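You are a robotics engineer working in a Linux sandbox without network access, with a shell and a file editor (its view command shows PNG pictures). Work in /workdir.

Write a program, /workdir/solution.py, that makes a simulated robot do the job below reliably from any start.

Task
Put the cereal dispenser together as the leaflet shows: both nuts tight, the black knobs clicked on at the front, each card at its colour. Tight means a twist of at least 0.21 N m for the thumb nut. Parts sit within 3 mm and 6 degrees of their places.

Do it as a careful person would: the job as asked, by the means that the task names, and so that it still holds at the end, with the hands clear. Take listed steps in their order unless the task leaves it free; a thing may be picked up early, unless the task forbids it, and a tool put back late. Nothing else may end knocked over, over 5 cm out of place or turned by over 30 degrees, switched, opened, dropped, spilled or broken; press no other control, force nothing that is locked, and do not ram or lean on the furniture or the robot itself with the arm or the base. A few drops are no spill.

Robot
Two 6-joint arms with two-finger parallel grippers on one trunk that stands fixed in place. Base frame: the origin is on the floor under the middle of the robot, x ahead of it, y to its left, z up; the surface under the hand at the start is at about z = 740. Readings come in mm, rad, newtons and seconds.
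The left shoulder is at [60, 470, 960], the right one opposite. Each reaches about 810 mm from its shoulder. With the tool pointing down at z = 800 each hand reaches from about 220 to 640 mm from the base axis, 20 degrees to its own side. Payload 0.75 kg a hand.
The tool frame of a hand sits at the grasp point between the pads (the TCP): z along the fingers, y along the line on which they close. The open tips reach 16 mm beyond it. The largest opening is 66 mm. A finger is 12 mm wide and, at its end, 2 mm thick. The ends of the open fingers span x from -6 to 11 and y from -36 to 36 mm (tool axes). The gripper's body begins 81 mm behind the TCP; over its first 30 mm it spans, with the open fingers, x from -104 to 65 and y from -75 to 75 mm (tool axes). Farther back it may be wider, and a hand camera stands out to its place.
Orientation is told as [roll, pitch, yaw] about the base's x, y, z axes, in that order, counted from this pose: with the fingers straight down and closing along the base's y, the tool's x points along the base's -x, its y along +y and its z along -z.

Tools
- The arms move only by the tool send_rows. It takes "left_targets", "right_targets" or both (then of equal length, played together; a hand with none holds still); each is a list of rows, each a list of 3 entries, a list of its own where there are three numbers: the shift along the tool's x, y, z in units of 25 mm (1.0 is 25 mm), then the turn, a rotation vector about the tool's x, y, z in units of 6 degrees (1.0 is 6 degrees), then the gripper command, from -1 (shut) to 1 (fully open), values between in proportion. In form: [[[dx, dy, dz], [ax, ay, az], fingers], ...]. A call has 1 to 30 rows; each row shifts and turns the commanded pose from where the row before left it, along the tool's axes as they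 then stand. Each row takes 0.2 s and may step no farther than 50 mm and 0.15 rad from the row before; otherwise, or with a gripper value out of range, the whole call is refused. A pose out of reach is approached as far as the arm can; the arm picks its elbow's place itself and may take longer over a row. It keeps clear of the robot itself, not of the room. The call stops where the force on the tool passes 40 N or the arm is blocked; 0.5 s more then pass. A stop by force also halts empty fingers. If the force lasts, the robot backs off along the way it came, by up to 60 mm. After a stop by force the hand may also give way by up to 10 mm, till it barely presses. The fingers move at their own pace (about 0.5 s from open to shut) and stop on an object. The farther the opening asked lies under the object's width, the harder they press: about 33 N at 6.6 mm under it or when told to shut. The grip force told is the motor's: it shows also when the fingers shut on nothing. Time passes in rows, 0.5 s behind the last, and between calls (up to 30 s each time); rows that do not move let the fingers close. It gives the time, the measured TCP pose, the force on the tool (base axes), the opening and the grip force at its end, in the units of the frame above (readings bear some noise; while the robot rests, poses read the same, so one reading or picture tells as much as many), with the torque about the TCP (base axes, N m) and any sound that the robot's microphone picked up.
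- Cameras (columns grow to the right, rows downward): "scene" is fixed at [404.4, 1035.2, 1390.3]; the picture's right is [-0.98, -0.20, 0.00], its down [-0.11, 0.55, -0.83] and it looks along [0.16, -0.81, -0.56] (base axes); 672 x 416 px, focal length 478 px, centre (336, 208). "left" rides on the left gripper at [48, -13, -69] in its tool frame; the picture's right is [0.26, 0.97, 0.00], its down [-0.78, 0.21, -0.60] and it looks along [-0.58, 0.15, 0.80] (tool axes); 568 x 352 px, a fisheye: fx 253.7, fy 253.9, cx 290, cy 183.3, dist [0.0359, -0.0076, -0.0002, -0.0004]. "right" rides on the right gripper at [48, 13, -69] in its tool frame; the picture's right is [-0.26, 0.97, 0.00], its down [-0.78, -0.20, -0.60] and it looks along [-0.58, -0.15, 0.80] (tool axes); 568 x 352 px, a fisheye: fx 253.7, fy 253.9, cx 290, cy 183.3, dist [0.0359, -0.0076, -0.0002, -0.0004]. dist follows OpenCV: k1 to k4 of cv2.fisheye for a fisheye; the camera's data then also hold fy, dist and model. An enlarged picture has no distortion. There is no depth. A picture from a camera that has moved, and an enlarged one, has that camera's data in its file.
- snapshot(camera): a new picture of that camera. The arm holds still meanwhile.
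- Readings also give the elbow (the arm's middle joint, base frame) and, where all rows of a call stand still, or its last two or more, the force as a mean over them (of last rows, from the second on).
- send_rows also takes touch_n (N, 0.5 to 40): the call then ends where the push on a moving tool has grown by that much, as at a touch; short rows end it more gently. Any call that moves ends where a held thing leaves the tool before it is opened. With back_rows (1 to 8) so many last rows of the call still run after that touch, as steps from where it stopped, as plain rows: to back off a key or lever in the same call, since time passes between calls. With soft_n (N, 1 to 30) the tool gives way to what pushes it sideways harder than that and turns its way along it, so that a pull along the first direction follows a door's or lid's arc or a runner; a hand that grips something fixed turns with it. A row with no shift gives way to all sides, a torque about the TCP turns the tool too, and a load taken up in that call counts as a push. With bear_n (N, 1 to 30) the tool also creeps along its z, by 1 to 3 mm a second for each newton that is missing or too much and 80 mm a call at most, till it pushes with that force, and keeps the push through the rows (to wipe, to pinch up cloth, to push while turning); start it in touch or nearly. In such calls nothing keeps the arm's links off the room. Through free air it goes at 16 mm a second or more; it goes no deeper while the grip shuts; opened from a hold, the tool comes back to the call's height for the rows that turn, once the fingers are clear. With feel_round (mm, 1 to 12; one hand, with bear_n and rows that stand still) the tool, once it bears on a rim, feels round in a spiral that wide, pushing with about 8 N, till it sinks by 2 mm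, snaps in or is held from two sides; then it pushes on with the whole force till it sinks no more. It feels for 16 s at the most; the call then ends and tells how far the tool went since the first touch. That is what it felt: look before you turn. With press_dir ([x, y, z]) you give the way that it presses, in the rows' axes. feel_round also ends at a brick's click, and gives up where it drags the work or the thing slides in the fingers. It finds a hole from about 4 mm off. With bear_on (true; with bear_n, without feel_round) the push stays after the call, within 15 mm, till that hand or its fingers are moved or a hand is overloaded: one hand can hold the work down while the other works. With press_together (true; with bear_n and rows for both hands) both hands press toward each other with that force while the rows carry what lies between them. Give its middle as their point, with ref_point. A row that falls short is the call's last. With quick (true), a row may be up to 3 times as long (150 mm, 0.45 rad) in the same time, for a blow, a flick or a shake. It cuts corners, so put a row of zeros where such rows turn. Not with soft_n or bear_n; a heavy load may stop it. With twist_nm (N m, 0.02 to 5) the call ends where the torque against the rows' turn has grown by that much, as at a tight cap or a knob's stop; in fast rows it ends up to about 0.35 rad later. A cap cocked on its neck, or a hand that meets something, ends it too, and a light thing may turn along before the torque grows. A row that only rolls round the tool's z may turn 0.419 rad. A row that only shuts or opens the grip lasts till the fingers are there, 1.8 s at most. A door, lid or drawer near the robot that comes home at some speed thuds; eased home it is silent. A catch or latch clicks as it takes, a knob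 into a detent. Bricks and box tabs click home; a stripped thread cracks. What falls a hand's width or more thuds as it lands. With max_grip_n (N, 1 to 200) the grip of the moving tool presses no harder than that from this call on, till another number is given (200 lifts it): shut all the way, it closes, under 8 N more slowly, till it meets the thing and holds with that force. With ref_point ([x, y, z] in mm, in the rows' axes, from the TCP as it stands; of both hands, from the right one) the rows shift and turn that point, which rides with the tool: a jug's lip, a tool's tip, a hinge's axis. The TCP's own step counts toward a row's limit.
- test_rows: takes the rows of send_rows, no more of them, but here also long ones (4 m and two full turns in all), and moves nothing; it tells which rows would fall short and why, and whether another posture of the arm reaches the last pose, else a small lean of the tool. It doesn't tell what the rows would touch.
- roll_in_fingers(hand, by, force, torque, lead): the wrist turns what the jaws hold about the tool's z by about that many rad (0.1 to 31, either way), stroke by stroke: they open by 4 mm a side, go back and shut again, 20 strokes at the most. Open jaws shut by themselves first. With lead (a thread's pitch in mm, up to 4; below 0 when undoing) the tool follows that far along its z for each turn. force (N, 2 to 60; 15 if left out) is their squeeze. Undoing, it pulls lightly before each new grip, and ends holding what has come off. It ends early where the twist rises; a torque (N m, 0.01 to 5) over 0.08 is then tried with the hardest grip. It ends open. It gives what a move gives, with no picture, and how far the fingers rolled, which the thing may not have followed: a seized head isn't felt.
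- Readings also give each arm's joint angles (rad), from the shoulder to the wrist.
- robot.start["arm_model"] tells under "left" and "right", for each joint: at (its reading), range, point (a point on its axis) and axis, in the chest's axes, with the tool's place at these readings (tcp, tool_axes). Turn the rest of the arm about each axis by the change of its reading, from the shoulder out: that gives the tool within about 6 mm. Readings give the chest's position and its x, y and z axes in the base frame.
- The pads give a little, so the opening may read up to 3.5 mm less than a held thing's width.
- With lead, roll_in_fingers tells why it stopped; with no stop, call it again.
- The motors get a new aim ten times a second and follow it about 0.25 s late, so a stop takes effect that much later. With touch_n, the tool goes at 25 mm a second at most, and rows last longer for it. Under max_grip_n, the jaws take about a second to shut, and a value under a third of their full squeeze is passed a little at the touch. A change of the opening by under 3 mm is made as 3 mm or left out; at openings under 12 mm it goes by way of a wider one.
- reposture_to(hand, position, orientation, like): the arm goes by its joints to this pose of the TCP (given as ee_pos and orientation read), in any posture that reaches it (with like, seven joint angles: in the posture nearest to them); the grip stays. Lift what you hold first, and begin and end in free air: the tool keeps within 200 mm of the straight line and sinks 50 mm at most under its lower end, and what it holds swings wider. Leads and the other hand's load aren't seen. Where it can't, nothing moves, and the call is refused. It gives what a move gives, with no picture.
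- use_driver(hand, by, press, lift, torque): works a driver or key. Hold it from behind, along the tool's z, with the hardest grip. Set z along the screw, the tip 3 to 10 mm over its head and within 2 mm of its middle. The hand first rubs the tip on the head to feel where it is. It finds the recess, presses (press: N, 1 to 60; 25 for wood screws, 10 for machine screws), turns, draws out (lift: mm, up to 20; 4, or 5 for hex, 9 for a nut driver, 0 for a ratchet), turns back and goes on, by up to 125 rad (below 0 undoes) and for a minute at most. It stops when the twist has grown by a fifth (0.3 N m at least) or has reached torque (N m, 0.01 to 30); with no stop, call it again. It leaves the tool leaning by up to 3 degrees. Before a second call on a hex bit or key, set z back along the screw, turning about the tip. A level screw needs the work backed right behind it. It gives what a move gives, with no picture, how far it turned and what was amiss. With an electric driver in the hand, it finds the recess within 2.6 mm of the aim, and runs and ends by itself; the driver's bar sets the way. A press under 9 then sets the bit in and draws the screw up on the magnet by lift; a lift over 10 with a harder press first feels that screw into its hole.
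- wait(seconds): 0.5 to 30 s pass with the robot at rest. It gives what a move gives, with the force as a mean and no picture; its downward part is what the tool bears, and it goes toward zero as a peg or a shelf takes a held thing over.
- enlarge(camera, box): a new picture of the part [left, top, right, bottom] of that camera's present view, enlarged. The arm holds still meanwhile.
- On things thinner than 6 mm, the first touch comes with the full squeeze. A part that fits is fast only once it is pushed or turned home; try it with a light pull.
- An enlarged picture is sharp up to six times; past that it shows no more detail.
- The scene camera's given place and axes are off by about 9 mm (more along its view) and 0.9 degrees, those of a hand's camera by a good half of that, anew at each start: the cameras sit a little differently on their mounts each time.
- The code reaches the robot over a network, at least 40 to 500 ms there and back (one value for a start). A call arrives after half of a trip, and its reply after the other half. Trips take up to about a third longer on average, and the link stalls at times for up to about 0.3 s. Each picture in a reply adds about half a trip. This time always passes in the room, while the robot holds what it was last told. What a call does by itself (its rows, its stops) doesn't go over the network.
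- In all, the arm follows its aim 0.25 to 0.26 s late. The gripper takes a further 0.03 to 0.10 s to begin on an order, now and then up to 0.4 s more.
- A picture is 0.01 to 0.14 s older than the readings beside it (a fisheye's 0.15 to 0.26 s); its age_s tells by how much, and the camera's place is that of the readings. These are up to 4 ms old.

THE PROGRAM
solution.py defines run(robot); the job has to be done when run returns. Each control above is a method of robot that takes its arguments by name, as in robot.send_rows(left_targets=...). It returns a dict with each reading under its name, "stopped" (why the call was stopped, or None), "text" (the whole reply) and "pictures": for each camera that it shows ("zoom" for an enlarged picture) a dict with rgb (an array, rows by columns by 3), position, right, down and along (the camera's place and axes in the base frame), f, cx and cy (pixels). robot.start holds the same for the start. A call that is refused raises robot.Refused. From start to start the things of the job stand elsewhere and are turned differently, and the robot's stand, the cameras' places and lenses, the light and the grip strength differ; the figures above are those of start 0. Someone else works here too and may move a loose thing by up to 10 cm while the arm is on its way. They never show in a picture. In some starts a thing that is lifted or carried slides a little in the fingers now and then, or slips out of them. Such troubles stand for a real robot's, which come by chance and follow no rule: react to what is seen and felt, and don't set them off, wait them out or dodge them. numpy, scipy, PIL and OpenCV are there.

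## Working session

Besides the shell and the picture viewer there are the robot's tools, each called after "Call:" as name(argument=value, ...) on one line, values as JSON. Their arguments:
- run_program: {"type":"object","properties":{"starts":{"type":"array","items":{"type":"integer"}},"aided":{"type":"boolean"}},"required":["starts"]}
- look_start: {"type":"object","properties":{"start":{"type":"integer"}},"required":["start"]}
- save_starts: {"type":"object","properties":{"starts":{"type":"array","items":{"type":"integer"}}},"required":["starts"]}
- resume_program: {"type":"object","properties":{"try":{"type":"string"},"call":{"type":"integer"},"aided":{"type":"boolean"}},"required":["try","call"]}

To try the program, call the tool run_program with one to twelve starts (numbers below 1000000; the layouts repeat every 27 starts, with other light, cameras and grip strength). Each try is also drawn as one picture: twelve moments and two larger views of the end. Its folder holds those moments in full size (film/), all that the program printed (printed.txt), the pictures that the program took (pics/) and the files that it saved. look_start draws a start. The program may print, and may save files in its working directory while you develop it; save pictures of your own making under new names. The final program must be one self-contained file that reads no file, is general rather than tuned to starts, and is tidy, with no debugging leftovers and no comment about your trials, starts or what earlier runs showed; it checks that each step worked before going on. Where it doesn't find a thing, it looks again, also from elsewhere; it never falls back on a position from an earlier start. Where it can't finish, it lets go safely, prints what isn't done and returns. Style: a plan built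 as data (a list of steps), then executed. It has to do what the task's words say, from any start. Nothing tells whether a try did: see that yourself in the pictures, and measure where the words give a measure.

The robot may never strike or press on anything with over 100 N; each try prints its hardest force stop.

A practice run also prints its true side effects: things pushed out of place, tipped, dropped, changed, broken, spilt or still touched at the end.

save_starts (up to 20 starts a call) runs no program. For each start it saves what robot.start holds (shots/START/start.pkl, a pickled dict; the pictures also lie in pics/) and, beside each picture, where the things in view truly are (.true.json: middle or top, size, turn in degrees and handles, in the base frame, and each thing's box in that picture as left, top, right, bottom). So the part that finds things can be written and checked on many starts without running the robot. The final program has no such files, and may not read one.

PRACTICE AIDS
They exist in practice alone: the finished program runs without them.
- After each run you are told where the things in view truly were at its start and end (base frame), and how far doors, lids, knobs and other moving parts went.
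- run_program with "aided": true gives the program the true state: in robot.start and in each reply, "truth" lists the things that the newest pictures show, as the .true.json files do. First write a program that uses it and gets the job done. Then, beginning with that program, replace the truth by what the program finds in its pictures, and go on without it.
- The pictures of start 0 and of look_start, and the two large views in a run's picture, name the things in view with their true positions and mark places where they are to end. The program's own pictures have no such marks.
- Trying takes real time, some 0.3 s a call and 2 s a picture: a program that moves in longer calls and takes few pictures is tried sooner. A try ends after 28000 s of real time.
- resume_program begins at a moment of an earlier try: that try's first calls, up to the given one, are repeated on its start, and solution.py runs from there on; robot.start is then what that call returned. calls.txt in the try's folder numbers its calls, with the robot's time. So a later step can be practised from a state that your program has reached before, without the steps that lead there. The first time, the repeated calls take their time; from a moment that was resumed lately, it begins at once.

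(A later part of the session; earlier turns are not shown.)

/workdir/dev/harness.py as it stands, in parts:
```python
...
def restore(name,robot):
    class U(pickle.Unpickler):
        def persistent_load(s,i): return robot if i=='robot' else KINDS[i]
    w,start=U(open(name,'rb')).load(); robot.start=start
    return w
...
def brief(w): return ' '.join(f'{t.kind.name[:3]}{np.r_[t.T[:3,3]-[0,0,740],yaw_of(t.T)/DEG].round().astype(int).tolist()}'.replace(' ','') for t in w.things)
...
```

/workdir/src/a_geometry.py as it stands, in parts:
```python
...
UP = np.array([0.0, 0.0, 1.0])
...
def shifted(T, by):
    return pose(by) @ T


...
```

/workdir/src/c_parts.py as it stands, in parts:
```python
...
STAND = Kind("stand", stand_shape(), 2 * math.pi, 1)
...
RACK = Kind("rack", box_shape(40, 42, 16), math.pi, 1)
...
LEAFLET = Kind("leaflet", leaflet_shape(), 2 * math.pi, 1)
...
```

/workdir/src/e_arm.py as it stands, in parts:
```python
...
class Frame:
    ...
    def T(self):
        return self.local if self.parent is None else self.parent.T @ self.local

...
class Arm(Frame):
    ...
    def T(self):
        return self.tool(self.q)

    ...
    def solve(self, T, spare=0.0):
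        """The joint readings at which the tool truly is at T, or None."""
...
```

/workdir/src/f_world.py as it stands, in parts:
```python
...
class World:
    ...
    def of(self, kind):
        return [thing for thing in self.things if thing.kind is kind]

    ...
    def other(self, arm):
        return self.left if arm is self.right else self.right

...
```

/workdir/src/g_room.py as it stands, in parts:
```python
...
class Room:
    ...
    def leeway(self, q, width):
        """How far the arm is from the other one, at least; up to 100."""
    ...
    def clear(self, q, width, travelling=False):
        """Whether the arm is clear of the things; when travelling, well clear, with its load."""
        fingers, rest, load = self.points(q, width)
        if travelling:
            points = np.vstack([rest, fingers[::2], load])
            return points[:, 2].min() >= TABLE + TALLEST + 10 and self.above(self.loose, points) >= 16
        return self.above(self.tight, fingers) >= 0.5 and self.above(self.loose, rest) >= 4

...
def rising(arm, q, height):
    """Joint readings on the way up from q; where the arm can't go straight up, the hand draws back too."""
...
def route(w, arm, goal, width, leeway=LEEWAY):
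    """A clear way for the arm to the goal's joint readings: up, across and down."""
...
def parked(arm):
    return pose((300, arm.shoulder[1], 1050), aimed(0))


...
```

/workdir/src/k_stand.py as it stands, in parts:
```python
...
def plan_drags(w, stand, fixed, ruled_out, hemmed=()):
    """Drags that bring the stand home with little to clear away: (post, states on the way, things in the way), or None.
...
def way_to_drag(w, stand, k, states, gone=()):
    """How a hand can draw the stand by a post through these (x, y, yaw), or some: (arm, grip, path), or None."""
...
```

```bash
cd /workdir/dev && cat > t118.py <<'E'
from harness import *
class R: pass
w=restore('/workdir/runs/054_start118/fail_1_233.pkl',R())
print(brief(w))
for a in w.arms: print(a.side,a.q.round(2),a.T[:3,3].round(),a.width,a.lost)
stand=w.of(STAND)[0]
fixed=w.of(LEAFLET)+w.of(RACK)
d=plan_drags(w,stand,fixed,[])
k,states,_=d[0]
arm,grip,path=way_to_drag(w,stand,k,states)
print(arm.side,grip.tilt,len(path))
o=w.other(arm)
print('other to park',route(w,o,o.solve(parked(o)),o.width) is not None)
over=shifted(stand.T@grip.before,grip.lift*UP)
g=arm.solve(over); print(g.round(2), over[:3,3])
print(route(w,arm,g,66) is not None)
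for a,goal in ((arm,g),(o,o.solve(parked(o)))):
    room=Room(w,a); print(a.side,'leeway goal',room.leeway(goal,66),'now',room.leeway(a.q,66))
    ends=[rising(a,q,330) for q in (a.q,goal)]
    for e in ends: print([ (int(room.clear(q,66,True)),round(room.leeway(q,66))) for q in e])
E
python3 t118.py
```

```text
bri[436,327,0,-164] sta[409,-10,0,-83] lid[275,184,0,-30] lid[463,-547,0,38] chu[420,-245,0,166] chu[301,-413,0,157] rac[502,-398,0,-113] whe[277,75,0,-120] pan[288,-122,0,89] whe[334,-327,0,-93] lea[654,214,0,-84] hop[565,243,0,45] hop[628,-364,0,0] kno[445,242,0,-90] kno[467,-304,0,0] nut[255,22,0,0] nut[251,-273,0,0] car[480,-389,5,-113] car[524,-407,5,-113]
left [ 0.93  0.32  2.05 -0.04  0.83 -0.4 ] [275. 183. 813.] 40.6 False
right [ 1.02  0.72  1.24 -0.89  1.48  1.99] [ 451. -137.  908.] 47.8 False
right 50 14
other to park False
[ 0.94  0.84  0.98  0.66  0.64 -0.92] [414.71 121.46 913.86]
False
right leeway goal 18.56884765625 now 69.09317016601562
[(1, 69), (1, 75), (1, 79), (1, 82), (1, 98), (1, 100), (1, 100), (1, 100), (1, 100), (1, 100), (1, 100), (1, 100), (1, 100), (1, 100), (1, 100), (1, 100), (1, 100), (1, 100), (1, 100), (1, 100), (1, 100), (1, 100), (1, 100)]
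[(1, 19), (1, 19), (1, 19), (1, 21), (1, 22), (1, 37), (1, 43), (1, 46), (1, 47), (1, 47), (1, 50), (1, 48), (1, 54), (1, 62), (1, 75), (1, 90), (1, 100), (1, 100), (1, 100), (1, 100), (1, 100), (1, 100), (1, 100)]
left leeway goal 100.0 now 66.05802917480469
[(0, 66), (0, 65), (0, 59), (0, 47), (1, 44), (1, 43), (1, 43), (1, 44), (1, 44), (1, 44), (1, 42), (1, 41), (1, 49), (1, 55), (1, 65), (1, 69), (1, 83), (1, 97), (1, 100), (1, 100), (1, 100), (1, 100), (1, 100)]
[(1, 100), (1, 100), (1, 100), (1, 100), (1, 100), (1, 100), (1, 100), (1, 100), (1, 100), (1, 100), (1, 100), (1, 100), (1, 100), (1, 100), (1, 100), (1, 100), (1, 100), (1, 100), (1, 100), (1, 100), (1, 100), (1, 100), (1, 100)]
```

```bash
cd /workdir && grep -n "SOUND\|placed wheel\|placed knob\|way round" runs/054_start114/log.txt | cut -c1-200; tail -5 runs/054_start114/printed.txt; cat src/m_knobs.py src/l_nuts.py
```

```text
10:[46 83s 81w] . way round chute [-0.3 -7.3]
11:[46 83s 82w] . way round chute [21.  -0.4]
12:[46 83s 82w] . way round chute [ 1.1 -8.3]
13:[46 83s 82w] . way round chute [ 16.7 -15. ]
16:[46 83s 83w] . way round wheel [-0.1 -4.8]
17:[46 83s 83w] . way round wheel [ 1.8 -2. ]
18:[46 83s 83w] . way round wheel [-4.8 -0.5]
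19:[46 83s 83w] . way round wheel [-2.   1.5]
32:[46 83s 89w] . way round chute [ 57.7 -20.2]
33:[46 83s 90w] . way round chute [ 82.7 -39.7]
34:[46 83s 91w] . way round chute [-26.6   0.2]
35:[46 83s 91w] . way round chute [  1.9 -11.6]
38:[46 83s 95w] . way round wheel [ 10.  -15.1]
39:[46 83s 95w] . way round wheel [  3.4 -11.7]
40:[46 83s 96w] . way round wheel [-11.6   4.4]
41:[46 83s 96w] . way round wheel [-15.    9.8]
120:[141 254s 304w] . way round wheel [ 24.1 -13.4]
148:[188 329s 376w] SOUND send_rows 'thud'
329:[394 625s 717w] SOUND send_rows 'thud'
380:[469 739s 849w] SOUND send_rows 'thud, thud, thud, thud'
381:[470 741s 851w] SOUND wait 'thud'
408:[501 807s 927w] . way round chute [52.7 -6.8]
450:[535 850s 978w] . way round chute [ 71.6 -10. ]
485:[566 896s 1036w] . way round wheel [ 32.2 -10.4]
490:[573 906s 1046w] SOUND send_rows 'thud'
496:[601 932s 1079w] . way round wheel [-0.8  8.8]
497:[601 932s 1079w] . way round wheel [ 8.8 -0.7]
502:[605 939s 1086w] . way round wheel [ 34.9 -15.9]
570:[664 1009s 1173w] placed wheel [ 0.27  0.4  -0.05 -0.32  0.    0.17] 0.41
574:[667 1015s 1178w] . way round wheel [ 25.6 -10.9]
581:[687 1044s 1203w] . way round wheel [ 1.2 -2.9]
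582:[687 1044s 1203w] . way round wheel [-2.9  1.2]
587:[690 1048s 1208w] . way round wheel [28.3 -6.7]
637:[730 1099s 1273w] placed wheel [-0.24 -0.45 -0.3   0.08 -0.    0.14] 0.49
644:[742 1121s 1296w] SOUND send_rows 'thud'
711:[863 1334s 1560w] SOUND send_rows 'snap'
727:[875 1344s 1585w] placed knob [ 0.05  0.46  0.19 -1.18  0.48 -1.21] 0.46
734:[889 1374s 1614w] SOUND send_rows 'thud'
771:[949 1460s 1753w] SOUND send_rows 'snap'
786:[961 1471s 1777w] placed knob [ 0.58 -0.43 -0.2   1.28 -0.91 -1.14] 0.49
795:[977 1498s 1801w] SOUND send_rows 'thud'
860:[1060 1630s 1954w] SOUND send_rows 'thud'
# ------------------------------------------------------------------------------------------------
# Clicking a knob on: one hand slips it onto the shaft, the other holds against the shaft's far end.
# ------------------------------------------------------------------------------------------------

STIFFNESS = np.array([160, 600, 450, 150, 200, 60]) * 1e3       # of the joints, in N mm per rad
SHAFT = 81.0


def slip_on(w, arm, seat, cameras):
    """Bring the knob up to spots ever farther round the shaft's end, till it slips on."""
    knob, heard = arm.held, arm.snaps
    for k, spot in enumerate(spots(12, 0.8)):
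        if k % 3 == 0:
            line_up(w, arm, seat, cameras, seat.depth + 9)
        T = holding_at(knob, seat, seat.depth + 4, spot)
        slide(arm, T, 25)
        arm.settle(T, 0.6, knob.local[:3, 3], 3)
        note("before", spot, (offset(knob, seat) * [1, 1, 1, 57, 57, 57]).round(2))  #dbg
        out = push_in(arm, seat, spot, 4)
        if arm.snaps > heard or (out < 6 and check_fit(w, arm, seat, cameras)[2] < 7):
            return
        draw_off(arm, seat)
    raise Trouble("the knob didn't go onto its shaft")


def draw_off(arm, seat):
    slide(arm, holding_at(arm.held, seat, seat.depth + 11, offset(arm.held, seat)[:2]), 40, learn=False)


def backed_off(T, seat, by):
    """The pose of the propping tool that far from the shaft's end, and drawn back along its fingers."""
    return shifted(T, by * unit(seat.inward - T[:3, 2]))


def propping(room, seat):
    """The easiest pose of the tool at which the shut fingers meet the far end of the knob's shaft, or None."""
    arm, end = room.arm, seat.out(SOCKET - SHAFT)[:3, 3]
    corners, ways = np.vstack(jaws_shape(0).hulls), []
    for swing, tilt, roll in itertools.product((14, 18, 23, 30, 40, 55), (90, 80, 70, 60, 45), ALL_ROUND):
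        R = aimed(math.atan2(*seat.inward[1::-1]) + arm.sign * (90 + swing) * DEG, tilt * DEG) @ rz(roll)
        first = corners[np.argmin(corners @ R.T @ seat.inward)]
        T = pose(end - R @ first, R)
        cost = first[2] > 15 and strain(arm, [backed_off(T, seat, back) for back in (18, 0, 30)], room, 0)
        if cost and room.leeway(arm.solve(T), 0) > 35:
            ways.append((cost + 2 * (1 + R[:, 2] @ seat.inward), T))
    return cheapest(ways)[0][1] if ways else None


def clear_behind(w, seat):
    """Set aside what would keep a hand from the far end of the knob's shaft."""
    arm, near = w.nearer(seat.T[:3, 3]), loose_near(w, w.of(STAND)[0], 250)[:5]
    for group in (group for count in range(3) for group in itertools.combinations(near, count)):
        T = propping(Room(w, arm, gone=group, alone=True), seat)
        if T is not None:
            for thing in group:
                empty_hands(w)
                set_aside(w, thing, [circle(apply(T, (0, 0, -100)), 190)[:, :2]])
            return


def prop(w, arm, seat):
    """Set the shut fingers against the far end of the shaft."""
    T = propping(Room(w, arm), seat)
    if T is None:
        raise Trouble("no hand gets behind the wheel")
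    local = inv(seat.T) @ T
    arm.grip(0)
    move(arm, route(w, arm, arm.solve(backed_off(seat.T @ local, seat, 30)), 0, 30), 220)
    observe(w, [*w.of(STAND), seat.base], seat.base.middle, 70, [arm, None])
    slide(arm, backed_off(seat.T @ local, seat, 12), 40)
    near = seat.out(-7) @ local
    if arm.solve(near) is not None:
        slide(arm, near, 30)
        arm.settle(near, 1.0, tries=2)
    slide(arm, seat.T @ local, 25, learn=False)


def press_together(w, pushes):
    """Press with both hands, each its own way, harder and harder till a snap is heard. Tells whether one was."""
    starts, heard = {arm: arm.q for arm in pushes}, sum(arm.snaps for arm in pushes)
    yielding = {arm: arm.slopes(apply(arm.T, PAD))[:3, :6].T @ way / STIFFNESS for arm, way in pushes.items()}

    def slack():
        return {arm: arm.q + arm.lead(arm.q, np.zeros(6)) for arm in pushes}

    def send(aims, count):
        reply = w.robot.send_rows(**{f"{arm.side}_targets": arm.rows(np.linspace(arm.aim, aim, count + 1)[1:], arm.opening)
                                     for arm, aim in aims.items()})
        for arm in pushes:
            arm.read(reply)
            arm.way, arm.goal = np.zeros(6), arm.q
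            if reply["stopped"]:
                arm.lose_aim()
        return reply["stopped"]

    aims = slack()
    for _ in range(13):
        aims = {arm: aims[arm] + 3 * yielding[arm] + 0.6 * (starts[arm] - arm.q) * (np.arange(6) > 0) for arm in pushes}
        stopped = send(aims, 2)
        note("press", *[f"{arm.side} aim {(1000 * (arm.aim - arm.q)).round()} dx {(arm.T - arm.tool(starts[arm]))[:3, 3].round(1)} F {arm.force}" for arm in pushes], level=2)  #dbg
        if stopped or sum(arm.snaps for arm in pushes) > heard:
            break
    note("pressed", _, stopped)  #dbg
    send(slack(), 6)
    return sum(arm.snaps for arm in pushes) > heard


def press_home(w, arm, seat):
    """Have the other hand hold against the shaft while the knob is pressed on."""
    helper = w.other(arm)
    prop(w, helper, seat)
    clicked = any(press_together(w, {arm: seat.inward, helper: -seat.inward}) for _ in range(3))
    slide(helper, backed_off(helper.T, seat, 25), 50, learn=False)
    if not clicked:
        raise Trouble("the knob didn't click")


def click_on(w, arm, seat):
    """Click the knob in the hand onto its shaft, and leave the wheel in the middle of its chute."""
    knob, cameras, heard = arm.held, bring_over(w, arm, seat), arm.snaps
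    try:
        slip_on(w, arm, seat, cameras)
        if arm.snaps == heard:
            press_home(w, arm, seat)
    except Trouble:
        if arm.snaps == heard:
            draw_off(arm, seat)
            raise
    with contextlib.suppress(Trouble):
        check_fit(w, arm, seat, cameras)
        arm.settle(holding_at(knob, seat, 0), 0.8, knob.local[:3, 3], 2)
        note("centred", (offset(knob, seat) * [1, 1, 1, 57, 57, 57]).round(2))  #dbg
    let_go(w, arm, seat)
    confirm(w, arm, knob, cameras)
# ------------------------------------------------------------------------------------------------
# Screwing a thumb nut down, stroke by stroke, and measuring the twist that it ends with.
# ------------------------------------------------------------------------------------------------

STROKE = 7 * math.pi / 8        # how far the wrist rolls either way from its middle
FREE_RUN = 2 * math.pi * THREAD / PITCH - 1.6       # how far a nut is sure to turn before it meets the bridge
TWIST = 0.28        # N m, beyond the wrist's own friction


def round_nut(nut, yaw):
    """The tool's pose with the nut between the pads."""
    R = nut.parent.T[:3, :3] @ aimed(yaw - yaw_of(nut.parent.T))
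    return pose(apply(nut.T, (0, 0, 10)) - R @ CENTRED, R)


def take_hold(w, arm, nut):
    """With the open fingers round the nut, wind the wrist back, centre it anew and grip."""
    arm.jog(np.zeros(6), learn=False)
    arm.roll(-STROKE - arm.sign * arm.aim[5], 0.41)
    w.loosen(nut.parent, ON_TABLE[0], 0.4 * ON_TABLE[1])
    if max(observe(w, [nut.parent, *w.of(BRIDGE), nut], nut.middle, 45, [arm, None])[0][1:]) < 0.35:
        raise Trouble("the nut was not seen on its stud")
    T = round_nut(nut, yaw_of(arm.T @ pose(R=DOWN)))
    miss = twist_of(inv(T) @ arm.T, CENTRED)
    if norm(miss[:2]) > 1 or abs(miss[2]) > 1.5 or norm(miss[3:5]) > 1.3 * DEG:
        arm.poise(T, CENTRED, 5, tolerance=0.6, tries=4)
        arm.lower(arm.T[2, 3] - T[2, 3])
    if not 24 < arm.grip(0) < 30:
        raise Trouble("the fingers missed the nut")
    arm.lower(0.6)
    note("hold nut", (twist_of(inv(T) @ arm.T, CENTRED) * [1, 1, 1, 57, 57, 57]).round(1), arm.width, arm.squeeze, "turned", round(nut.turned, 2))  #dbg


def stroke(arm, nut, felt):
    """Turn the nut on till the stroke ends, it is tight or the fingers slip. Gives the most twist that it took.

    Near the end it goes in small steps, and the torques felt after them are added to the list."""
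    start, twist, biting = arm.T, 0.0, 0
    while (left := STROKE - arm.sign * arm.aim[5]) > 0.05:
        before, step = arm.q[5], min(left, max(0.07, FREE_RUN - nut.turned))
        stopped = arm.roll(step, 0.3, **({"twist_nm": 0.22} if step > 0.3 else {}))
        turn = min(arm.sign * (arm.q[5] - before), FREE_RUN + 1.6 - nut.turned)
        nut.turned, nut.local = nut.turned + turn, nut.local @ pose((0, 0, -PITCH * turn / 2 / math.pi))
        if step < 0.1:
            felt.append(-arm.torque @ arm.T[:3, 2])
            twist = max(twist, felt[-1] - np.clip(np.median(felt[:9]), 0.05, 0.16))
            biting += twist > 0.1
        note("twist", round(step, 2), round(nut.turned, 2), round(-arm.torque @ arm.T[:3, 2], 2), round(twist, 2), arm.width, (twist_of(inv(start) @ arm.T, CENTRED)[:3]).round(1), level=2)  #dbg
        if stopped or twist >= TWIST or biting > 9 or norm((arm.T - start)[:2, 3]) > 3.5 or arm.width < 24:
            break
    return twist


def tighten(w, nut):
    """Screw down a nut that sits on its stud. Gives the twist that it was left with."""
    arm = w.nearer(nut.middle)
    poses = [shifted(round_nut(nut, yaw), 30 * UP) for yaw in ALL_ROUND]
    reached = [(q, T) for T in poses if (q := arm.solve(T, SPARE)) is not None]
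    if not reached:
        raise Trouble("the nut is out of reach")
    make_room(w, arm, [q for q, _ in reached[::2]])
    T = min(reached, key=lambda way: abs(arm.sign * way[0][5] + 2.4))[1]
    travel(w, arm, T, 44)
    w.loosen(nut.parent, ON_TABLE[0], 0.4 * ON_TABLE[1])
    observe(w, [nut.parent, *w.of(BRIDGE), nut], nut.middle, 70, [arm, None])
    slide(arm, shifted(round_nut(nut, yaw_of(T @ pose(R=DOWN))), 4 * UP), 50)
    twist, felt = 0.0, []
    for _ in range(12):
        take_hold(w, arm, nut)
        twist = max(twist, stroke(arm, nut, felt))
        arm.grip(44)
        note("stroke", round(twist, 2), round(nut.turned, 2))  #dbg
        if twist >= TWIST:
            break
    slide(arm, shifted(arm.T, 35 * UP), 70, learn=False)
    w.loosen(nut.parent, 2 * ON_TABLE[0], ON_TABLE[1])
    if twist < TWIST - 0.04:
        raise Trouble("the nut is not tight")
    return twist
```

```bash
cd /workdir && cat src/h_looks.py
```

```text
# ------------------------------------------------------------------------------------------------
# Looking: pictures, the first survey of the table, and finding things again.
# ------------------------------------------------------------------------------------------------

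WHOLE_TABLE = (200, 840, -720, 660)
# Where a hand looks from in the survey: x, y toward its own side of the parts, yaw, tilt, roll.
FIRST_LOOKS = [(310, 90, 0, 12, 0), (400, 190, -70, 8, 0)]
MORE_LOOKS = [(470, 130, -15, 22, 15), (470, 380, 5, 18, -15), (270, 360, 5, 5, 0), (520, 270, -145, 8, 0)]
SPARE_LOOKS = [(330, 230, -30, 20, 10), (430, 480, -60, 10, 0), (400, 250, 60, 10, 0), (520, 300, -10, 30, 0)]
SURVEY_HEIGHT = 1030
LEVELS = 0, 15      # a thing falls onto the table, or onto something flat that is about this high
# Where a hand watches the other's work from: back toward the robot, toward its own side, and up.
WATCHING = [(190, 60, 130), (190, 140, 140), (170, 230, 150), (170, 300, 170),
            (150, 300, 230), (120, 380, 200), (180, 380, 120), (60, 400, 260)]


def snap(w, arm=None):
    name = arm.side if arm else "scene"
    return w.view(w.robot.snapshot(camera=name)["pictures"][name], arm)


def zoom(w, arm, point, radius):
    """A view of the surroundings of the point, by the arm's camera or the scene's; None if it is hidden."""
    name = arm.side if arm else "scene"
    plain = w.view(w.robot.start["pictures"][name], arm)
    if plain.sees(point + 0.5 * radius * np.vstack([np.eye(3), -np.eye(3)])).sum() < 2:
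        return snap(w, arm) if arm else None
    half = max(1.15 * radius * plain.f / norm(point - plain.T[:3, 3]), 48 if arm else 35)
    if half > 150:
        return snap(w, arm)
    size = np.rint(2 * half * np.array([1 if arm else plain.width / plain.height, 1]))
    corner = np.clip(np.rint(plain.project(point) - size / 2), 0, [plain.width, plain.height] - size)
    box = [int(v) for v in (*corner, *(corner + size))]
    return w.view(w.robot.enlarge(camera=name, box=box)["pictures"]["zoom"], arm)


def panorama(w):
    """The scene camera's view of the whole table, pieced together from enlargements."""
    plain = snap(w)
    tile, scale = np.array([252, 156]), 8 / 3
    uv = plain.project(list(itertools.product(np.linspace(*WHOLE_TABLE[:2], 20), np.linspace(-660, 560, 30), [780])))
    uv = uv[plain.inside(uv)]
    rgb = cv2.resize(plain.rgb, None, fx=scale, fy=scale, interpolation=cv2.INTER_CUBIC)
    first = uv.min(0) // 3 * 3
    for cell in np.unique((uv - first) // tile, axis=0):
        corner = np.minimum(first + cell * tile, ([plain.width, plain.height] - tile) // 3 * 3)
        picture = w.robot.enlarge(camera="scene", box=[int(v) for v in (*corner, *(corner + tile))])["pictures"]["zoom"]
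        (u, v), (rows, columns) = np.rint(corner * scale).astype(int), picture["rgb"].shape[:2]
        patch = rgb[v:v + rows, u:u + columns]
        patch[:] = np.clip(picture["rgb"] * (patch.mean((0, 1)) / picture["rgb"].mean((0, 1))), 0, 255)
    return w.view(dict(picture, rgb=rgb, cx=picture["cx"] + u, cy=picture["cy"] + v))


def gauge_mount(w, arm):
    """Learn from the fingers' edges how the camera sits on the hand."""
    view = w.view(w.robot.enlarge(camera=arm.side, box=[170, 90, 410, 330])["pictures"]["zoom"], arm)
    view.blinds = []
    fingers = Thing(Kind("fingers", finger_edges(arm.width), 0, 1))
    fingers.parent = arm
    found = w.sight(view, [fingers], 0.6, 0.1, starts=96)
    note("fingers", arm.side, round(found.match, 2), arm.camera.local[:3, 3].round(1))  #dbg
    return found.match >= 0.6


def resting_play(T, shift, turn):
    """The covariance of a resting thing's pose. One that lies on another thing may also lean."""
    rise, lean = (shift, 1.5 * shift) if is_raised(T) else (0.8, 0.3)
    return spread(T, (shift, shift, rise), (lean, lean, turn), T[:3, 3])


def judge(w, views, kind, T, but=(), slack=3.0):
    """How well such a thing, standing at about T, matches the views, and its best pose.

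    The things left out of the room are the one looked for, if it is known, and those that ride on it."""
    if but:
        T = min(kind.variants(T), key=lambda P: apart(P, but[0].T)[1]) if kind.period else pose(T[:3, 3], rz(yaw_of(but[0].T)))
    pivot, others = T[:3, 3], w.bodies(but)
    bodies = [(kind.shape, T)] + [(rider.kind.shape, T @ inv(but[0].T) @ rider.T) for rider in but[1:]]
    cov = resting_play(T, slack, 70 * slack / kind.shape.radius if kind.period else 0)
    found = fit(views, bodies, pivot, cov, others, most=250, starts=8)
    return found.match * min(1.0, found.count / 70), right_way_round(views, kind, found.move @ T, others)


def right_way_round(views, kind, T, others):
    """T, or T turned to the pose that looks nearly the same, whichever shows the marks better."""
    if not kind.shape.marks:
        return T
    poses = T, T @ (pose((0, 2 * PADDLES, 0), rz(math.pi)) if kind is WHEEL else pose(R=rz(math.pi / 2)))
    fits = [fit(views, [(kind.shape.marks_alone, P)], P[:3, 3], spread(P, 0.4, 0.3, P[:3, 3]), others, most=120, starts=2)
            for P in poses]
    shown = [(found.match - 0.22) * found.count for found in fits]      # hidden marks count neither for nor against
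    note("way round", kind.name, np.round(shown, 1), level=2)  #dbg
    return poses[int(shown[1] > shown[0] + 1)]


def can_rest(w, kind, T, but=()):
    """Whether such a thing could rest at T: where no other stands, or raised by one."""
    if is_raised(T):
        points = apply(T, kind.shape.skin(7))
        return abs(min(shape.distance(apply(inv(P), points)).min() for shape, P in w.bodies(but))) < 6
    overlap = max(17 if but else 8, kind.shape.radius / 5)      # one that is looked for again may lie closer
    return all(gap(kind.footprint(T), thing.footprint) >= -overlap for thing in w.things
               if thing not in but and thing.parent not in w.arms)


def candidates(w, floor, kind, count, but=(), level=0):
    """Likely poses of such a thing where no other stands, as (match, pose), best first."""
    found = []
    for score, T in floor.search(kind, count + 3, level):
        if len(found) < count and can_rest(w, kind, T, but):
            match, T = judge(w, floor.views, kind, T, but, 1.5 * floor.cell)
            found.append((match + score, match, T))
    found.sort(key=lambda c: -c[0])
    note("candidates", kind.name, level, *[f"{c[0] - c[1]:.2f}/{c[1]:.2f}@{c[2][:2, 3].round()}" for c in found], level=2)  #dbg
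    return [c[1:] for c in found]


def discover(w, views, kinds, least, cell):
    """Add the things of these kinds that the views show and that aren't known yet."""
    floor = Floor([w.recall(view) for view in views], WHOLE_TABLE, cell, [thing.body for thing in w.of(LEAFLET)])
    for kind in kinds:
        if len(w.of(kind)) == kind.count:
            continue
        for match, T in candidates(w, floor, kind, kind.count + 2):
            if match >= least * kind.plain and len(w.of(kind)) < kind.count and can_rest(w, kind, T):
                thing = w.rest(Thing(kind), T, 20, 4)
                w.anchor(max(views, key=lambda view: len(view.edge_points([thing.body], (), 700)[0])), thing, T)
                for view in views:
                    w.sight(view, [thing], 0.8 * least * kind.plain, most=300, starts=8)


def discover_leaflet(w, views):
    """Add the leaflet, which stands behind the parts and faces the robot, if the views show it."""
    best = 0.0, None
    for _, T in Floor([w.recall(view) for view in views], (560, 840, -640, 640), 4.0).search(LEAFLET, 12):
        if can_rest(w, LEAFLET, T):
            cov = spread(T, (35, 6, 1), (0.2, 0.2, 1.5), T[:3, 3])
            found = fit(views, [(LEAFLET.shape, T)], T[:3, 3], cov, w.bodies(), most=200, starts=16)
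            best = max(best, (found.match, found.move @ T), key=lambda c: c[0])
    note("leaflet", round(best[0], 2), None if best[1] is None else best[1][:2, 3])  #dbg
    if best[0] >= 0.33:
        w.rest(Thing(LEAFLET), best[1], 3, 1)


def spot_bridge(view):
    """The bridge's best match in a view whose pose is still uncertain, and its pose there."""
    best = 0.0, None
    for _, T in Floor([view], (240, 640, -420, 420), 4.0).search(BRIDGE, 4):
        pivot = T[:3, 3]
        ray = unit(pivot - view.T[:3, 3])
        cov = spread(T, (9, 5, 1), (4, 4, 2.5), pivot) + np.pad(np.outer(ray, ray) * 18 ** 2, (0, 3))
        found = fit([view], [(BRIDGE.shape, T)], pivot, cov, starts=40)
        if found.match > best[0] and found.count > 170:
            best = found.match, found.move @ T
    return best


def register(w, view):
    """Lay a view onto the known things, then learn from each of them. Tells whether that worked."""
    things = [thing for thing in w.things if thing.kind not in (LEAFLET, HOPPER)]
    found = w.sight(view, things, 0.45, 1.5, starts=64)
    note("register", round(found.match, 2), found.count, level=2)  #dbg
    if found.match < 0.45 or found.count < 60:
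        return False
    for thing in things:
        w.sight(view, [thing], 0.42, most=300, starts=8)
    return True


def survey_look(w, arm, middle, look, opening=WIDE):
    """A view from one of the survey's poses, or from as near to it as the arm reaches."""
    x, y, yaw, tilt, roll = look
    side = -arm.sign
    dx, dy = spots(w.surveys, 30)[-1]      # a new survey looks from new places
    T = pose((x + dx, middle + y * side + dy, SURVEY_HEIGHT), aimed(yaw * side * DEG, tilt * DEG) @ rx(roll * side * DEG))
    inward = (parked(arm)[:3, 3] - T[:3, 3]) / 12
    T = next(shifted(T, k * inward) for k in range(13) if k == 12 or arm.solve(shifted(T, (k - 1) * inward), SPARE) is not None)
    travel(w, arm, T, opening)
    return snap(w, arm)


def find_bearings(w, arm):
    """Look from one place after another till the bridge is seen. Gives that view and the others."""
    views = []
    for look in FIRST_LOOKS + SPARE_LOOKS + MORE_LOOKS:
        views.append(survey_look(w, arm, 0, look))
        if len(views) == 1 or not w.gauged[arm.side]:
            w.gauged[arm.side] = gauge_mount(w, arm)
        match, T = spot_bridge(w.recall(views[-1]))
        note("bridge", arm.side, round(match, 2))  #dbg
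        if match >= 0.66:
            bridge = (w.of(BRIDGE) or [w.rest(Thing(BRIDGE), T, 60, 15)])[0]
            w.anchor(views[-1], bridge, min(BRIDGE.variants(T), key=lambda P: apart(P, bridge.T)[1]))
            w.sight(views[-1], [bridge])
            return views[-1], views[:-1]
    raise Trouble("the bridge was not seen")


def recalibrate(w, views):
    """Learn everything anew from the views, now that the errors are roughly known. Gives those that fit."""
    for arm in w.arms:
        arm.nudge(np.r_[np.zeros(6), -arm.errors[6:]])
        w.admit(arm, np.r_[[0.8 * DEG] * 6, ARM_DOUBT[6:]])
    w.admit(w.scene, doubts(10, 0.6))
    for thing in w.things:
        w.rest(thing, thing.T, 3, 1)
    return [view for view in views if register(w, view)]


def survey(w):
    """Find all things, and with them the errors of the arms and the cameras."""
    w.reset()
    w.surveys += 1
    for arm in sorted(w.arms, key=lambda arm: arm.sign):
        travel(w, arm, parked(arm), WIDE)
    placed, others = [], [panorama(w)]
    for arm in w.arms:
        first, earlier = find_bearings(w, arm)
        placed.append(first)
        others += earlier + [survey_look(w, arm, w.of(BRIDGE)[0].T[1, 3], look) for look in FIRST_LOOKS[1:] + MORE_LOOKS]
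        travel(w, arm, parked(arm), 24)
        gauge_mount(w, arm)
    others = others[1:] + others[:1]
    discover(w, placed, (STAND,), 0.44, 3.0)
    for least in (0.55, 0.48):
        discover(w, placed, (STAND, LID, CHUTE, FULL_RACK, WHEEL), least, 3.0)
        placed += [view for view in others if view not in placed and register(w, view)]
    discover(w, placed, (STAND, PAN, LID, CHUTE, FULL_RACK, WHEEL), 0.4, 3.0)
    placed = recalibrate(w, placed + [view for view in others if view not in placed])
    for look in [None] + SPARE_LOOKS:
        for arm in w.arms if look else ():
            view = survey_look(w, arm, w.of(BRIDGE)[0].T[1, 3], look)
            placed += [view] if register(w, view) else []
            travel(w, arm, parked(arm))
        if not w.of(LEAFLET):
            discover_leaflet(w, placed)
        discover(w, placed, KIT, 0.34, 2.0)
        missing = [kind.name for kind in (*KIT, LEAFLET) if len(w.of(kind)) < kind.count]
        if not missing:
            break
    else:
        raise Trouble("not found: " + ", ".join(missing))
    w.table = surely_table(w)
    unpack_rack(w)
    dump_views(w, placed)  #dbg


def surely_table(w):
    """The corners of the rectangle round all things, square to the leaflet and so to the table."""
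    R = w.of(LEAFLET)[0].T[:2, :2]
    corners = np.vstack([thing.footprint for thing in w.things]) @ R
    low, high = corners.min(0), corners.max(0)
    return rect(*(high - low) / 2, 0, *(high + low) / 2)[:, :2] @ R.T


def unpack_rack(w):
    """From now on, take the rack and the two cards in it as three things."""
    rack = w.of(FULL_RACK)[0]
    rack.kind = RACK
    w.rest(rack, min(RACK.variants(rack.T), key=lambda T: -T[0, 1]), 1.5, 1.5)
    for k in (-1, 1):
        card = Thing(CARD)
        w.put(card, rack, rack.T @ pose((0, 24 * k, 5)), (0.6, 0.4, 0.2), (1, 0.2, 0.5))
        w.things.append(card)


def observe(w, things, point, radius, cameras, **effort):
    """Learn where the things are from these arms' cameras (None: the scene's). Gives how well each matched."""
    views = [view for view in (zoom(w, arm, point, radius) for arm in cameras) if view]
    keep_case(w, things, views)  #dbg
    matches = [locate(w, thing, views, **effort) for thing in things]
    dump_views(w, views, things[0].kind.name)  #dbg
    return matches, views


def locate(w, thing, views, **effort):
    """Fit the thing to all the views at once, then learn from each. Gives how well it matched."""
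    pivot, radius, least = thing.middle, thing.kind.shape.radius, 0.33 * thing.kind.plain
    group = [thing] + w.riding(thing) * (thing.parent is None)
    floor = doubts(0.8, 0.8 / radius / DEG)
    if thing.parent in w.arms:      # it may have slid or swung between the pads
        doubtful, jolt = 0.36, ((7, 0.3, 12), (1, 16, 1), thing.parent.T @ pose(PAD))
    else:                           # or have been pushed along the table
        doubtful, jolt = 0.47 * (thing.parent is None), (9 * ON_TABLE[0], 450 / radius * ON_TABLE[1], thing.T)

    def fit_all(more, **effort):
        cov = 1.5 * w.doubt(thing, thing.parent, pivot)[0] + np.diag(floor ** 2) + more
        return fit([w.recall(view) for view in views], [t.body for t in group], pivot, cov, w.bodies(group), most=400, **effort)

    together = fit_all(0, **effort)
    if together.firm < doubtful * thing.kind.plain:
        farther = fit_all(spread(jolt[2], *jolt[:2], pivot), starts=96)
        note("farther", thing.kind.name, round(together.firm, 2), round(farther.firm, 2), (twist_of(farther.move, pivot) * [1, 1, 1, 57, 57, 57]).round(1), level=2)  #dbg
        if farther.firm > max(least, together.firm + 0.1):
            w.loosen(thing, *jolt)
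            together = farther
    if together.match >= least and together.count >= 20:
        w.learn(w.doubt(thing, thing.parent, pivot)[1], together, 2 * floor)
    fits = [w.sight(view, [thing], least, starts=8) for view in views]
    note("see", thing.kind.name, f"all {together.match:.2f} {together.firm:.2f} {(twist_of(together.move, pivot) * [1, 1, 1, 57, 57, 57]).round(1)}", *[f"{view_name(w, v)} {f.match:.2f} {f.firm:.2f}/{f.count} {(twist_of(f.move, pivot) * [1, 1, 1, 57, 57, 57]).round(1)}" for v, f in zip(views, fits)], level=2)  #dbg
    alone = sum(found.firm * found.count for found in fits) / (10 + sum(found.count for found in fits))
    return max(alone, together.firm * (len(group) > 1)) / thing.kind.plain


def steady(w, arm, but):
    """Correct the arm's errors by the other things that its camera sees from here."""
    view = snap(w, arm)
    for thing in w.things:
        if thing not in but and thing.parent is None and thing.kind not in (LEAFLET, HOPPER, PAN):
            if norm(thing.middle - view.T[:3, 3]) < 400 and view.inside(view.project(thing.middle), 20):
                w.loosen(thing, 0.7 * ON_TABLE[0], 0.5 * ON_TABLE[1])
                w.sight(view, [thing], 0.5, 0.3, most=300, starts=8)


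def watch(w, arm, point, busy=None):
    """Take a free hand to where its camera sees the point, clear of where the other is to be. Tells if it could."""
    room = Room(w, arm, alone=busy is None)
    if busy is not None:
        room.expect(w.other(arm), busy)
    for back, aside, up in WATCHING:
        T = gazing(arm, point + (-back, -aside * arm.sign, up), point)
        q = arm.solve(T, SPARE)
        if q is not None and room.clear(q, WIDE, True) and room.leeway(q, WIDE) > LEEWAY + 10:
            if busy is None or route(w, arm, q, WIDE):
                travel(w, arm, T, WIDE)
                return True
    return False


def gaze_at(w, point, turn):
    """Take a hand to where it looks down on the point from about this side. Gives that hand, or None."""
    for arm in sorted(w.arms, key=lambda arm: norm(arm.shoulder - point) + 1000 * bool(arm.held)):
        outward = math.atan2(*(point - arm.shoulder)[1::-1])
        poses = (gazing(arm, point + rz(outward + turn) @ [-back, 0, 0] + 300 * UP, point) for back in (130, 200, 270, 340))
        for T in [T for T in poses if arm.solve(T, SPARE) is not None][:1]:
            with contextlib.suppress(Trouble):
                travel(w, arm, T, None if arm.held else WIDE)
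                return arm
    return None


def around(point, reach):
    """The window of the table within this reach of the point."""
    return np.clip(np.repeat(point[:2], 2) + reach * np.array([-1, 1, -1, 1]), *np.reshape(WHOLE_TABLE, (2, 2)).T.repeat(2, 1))


def postures_seen(w, thing, views, point):
    """The ways of resting near the point that match these close views, as (kind, pose), best first."""
    kinds, radius, others, options = postures(thing.kind), thing.kind.shape.radius, w.bodies([thing]), []
    floor = Floor(views, around(point, 1.5 * radius + 15), 1.5 if radius < 40 else 2.0)

    def fitted(kind, T, views, slack):
        cov = resting_play(T, slack, 60 * slack / radius * bool(kind.period))
        return fit(views, [(kind.shape, T)], T[:3, 3], cov, others, most=300, starts=16)

    for level in LEVELS:
        peaks = {kind: [T for _, T in floor.search(kind, 2, level)] for kind in kinds}
        hubs = [T for kind in kinds if not kind.period for T in peaks[kind]]      # straight edges don't mislead a round outline
        for kind in kinds:
            poses = [T @ pose(R=rz(turn)) for starts, turns in ((peaks[kind], QUARTERS), (hubs, ALL_ROUND[::2]))
                     for T in starts for turn in turns] if kind.period else hubs
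            rough = sorted(((found := fitted(kind, T, views, 4)).match * found.count, k, found.move @ T)
                           for k, T in enumerate(poses) if not level or can_rest(w, kind, T, [thing]))
            for T in [T for _, _, T in rough if can_rest(w, kind, T, [thing])][-4:]:
                fits = [fitted(kind, T, [view], 2) for view in views]
                matches, firm, counts = np.array([(found.match, found.firm, found.count) for found in fits]).T
                trust = 0.85 if level else 1.0      # with more play, chance edges match better
                options.append((trust * matches @ counts, trust * firm @ counts / (100 + counts.sum()), kind, T))
    options.sort(key=lambda option: -option[0])
    note("posture", *list(dict.fromkeys(f"{kinds.index(o[2])}:{o[0] // 10 * 10:.0f}/{o[1]:.2f}@{(o[3][:3, 3] - TABLE * UP).round().astype(int)}{yaw_of(o[3]) / DEG + 0.01:.0f}" for o in options))[:5])  #dbg
    return [(kind, T) for explained, firm, kind, T in options if min(explained / 125, firm / 0.2) >= kind.plain]


def close_views(w, point, radius, turn):
    """Enlarged views of the point from two sides, and from the scene camera."""
    views = [zoom(w, gaze_at(w, point, turn + side), point, radius) for side in (-0.7, 0.7)]
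    return list(filter(None, views + [zoom(w, None, point, radius)]))


def search_round(w, near):
    """Look at the surroundings of a place from more and more sides. Yields the views so far, a window, and the side."""
    views = []
    for reach, turn in ((150, 0), (170, 0.9), (220, -0.9), (600, 0)):
        arm = gaze_at(w, near, turn)
        views += filter(None, [arm and snap(w, arm), zoom(w, None, near, reach) if reach < 300 else panorama(w)])
        yield [w.recall(view) for view in views], around(near, reach), turn


def standing_finds(w, thing, near):
    """Yields where the thing is seen to stand as it did: (kind, pose, views)."""
    for views, window, _ in search_round(w, near):
        floor = Floor(views, window, 2.0, [t.body for t in w.of(LEAFLET)])
        for match, T in candidates(w, floor, thing.kind, 3, [thing, *w.riding(thing)])[:1]:
            if match >= 0.38 * thing.kind.plain:
                yield thing.kind, T, views


def fallen_finds(w, thing, near):
    """Yields where and how the thing is seen to lie, from close by: (kind, pose, views)."""
    radius, dismissed = thing.kind.shape.radius, []

    def suspects():
        yield near, 0
        for views, window, turn in search_round(w, near):
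            keep_case(w, [thing], views)  #dbg
            floor = Floor(views, window, 2.0, w.bodies([thing]))
            shaped = sorted((-match, *apply(T, kind.shape.middle)) for kind in postures(thing.kind) for level in LEVELS
                            for match, T in candidates(w, floor, kind, 3, [thing], level)[:1] if match >= 0.3 * kind.plain)
            low, high = ([T[:3, 3] + 10 * UP for _, T in floor.blots(radius, 12, level) if can_rest(w, NUT, T, [thing])]
                         for level in LEVELS)
            note("suspects", np.round(low[:3]).tolist(), np.round(high[:3]).tolist(), np.round(shaped, 2).tolist())  #dbg
            more = len(views) // 4
            for point in low[:1] + [np.array(found[1:]) for found in shaped] + high[:1 + more] + low[1:2 + more]:
                yield point, turn / 2

    for point, turn in suspects():
        if all(norm(point - other) > radius for other in dismissed):
            dismissed.append(point)
            close = close_views(w, point, radius + 25, turn)
            keep_case(w, [thing], close)  #dbg
            yield from ((kind, T, close) for kind, T in postures_seen(w, thing, [w.recall(view) for view in close], point))


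def find_again(w, thing, fallen=False):
    """Search for a thing that isn't where it was. One that has fallen may lie toppled, or on another."""
    thing.missing = True
    near = np.r_[thing.middle[:2], TABLE + 10]
    searches = [fallen_finds] if thing.kind.after or fallen and len(postures(thing.kind)) > 1 else [standing_finds, fallen_finds]
    found = next((found for search in searches for found in search(w, thing, near)), None)
    if not found:
        raise Trouble(f"the {thing.kind.name} was not found again")
    thing.kind, T, views = found
    w.lodge(thing, T, 2, 2)
    thing.missing = False
    for view in views:
        w.sight(view, [thing], 0.33 * thing.kind.plain)
    note("found again", thing.kind.name, postures(thing.kind).index(thing.kind), (thing.T[:3, 3] - TABLE * UP).round(), round(yaw_of(T) / DEG), "lean", round(angle_between(thing.T[:3, 2], UP) / DEG))  #dbg
    dump_views(w, views, "found")  #dbg
```

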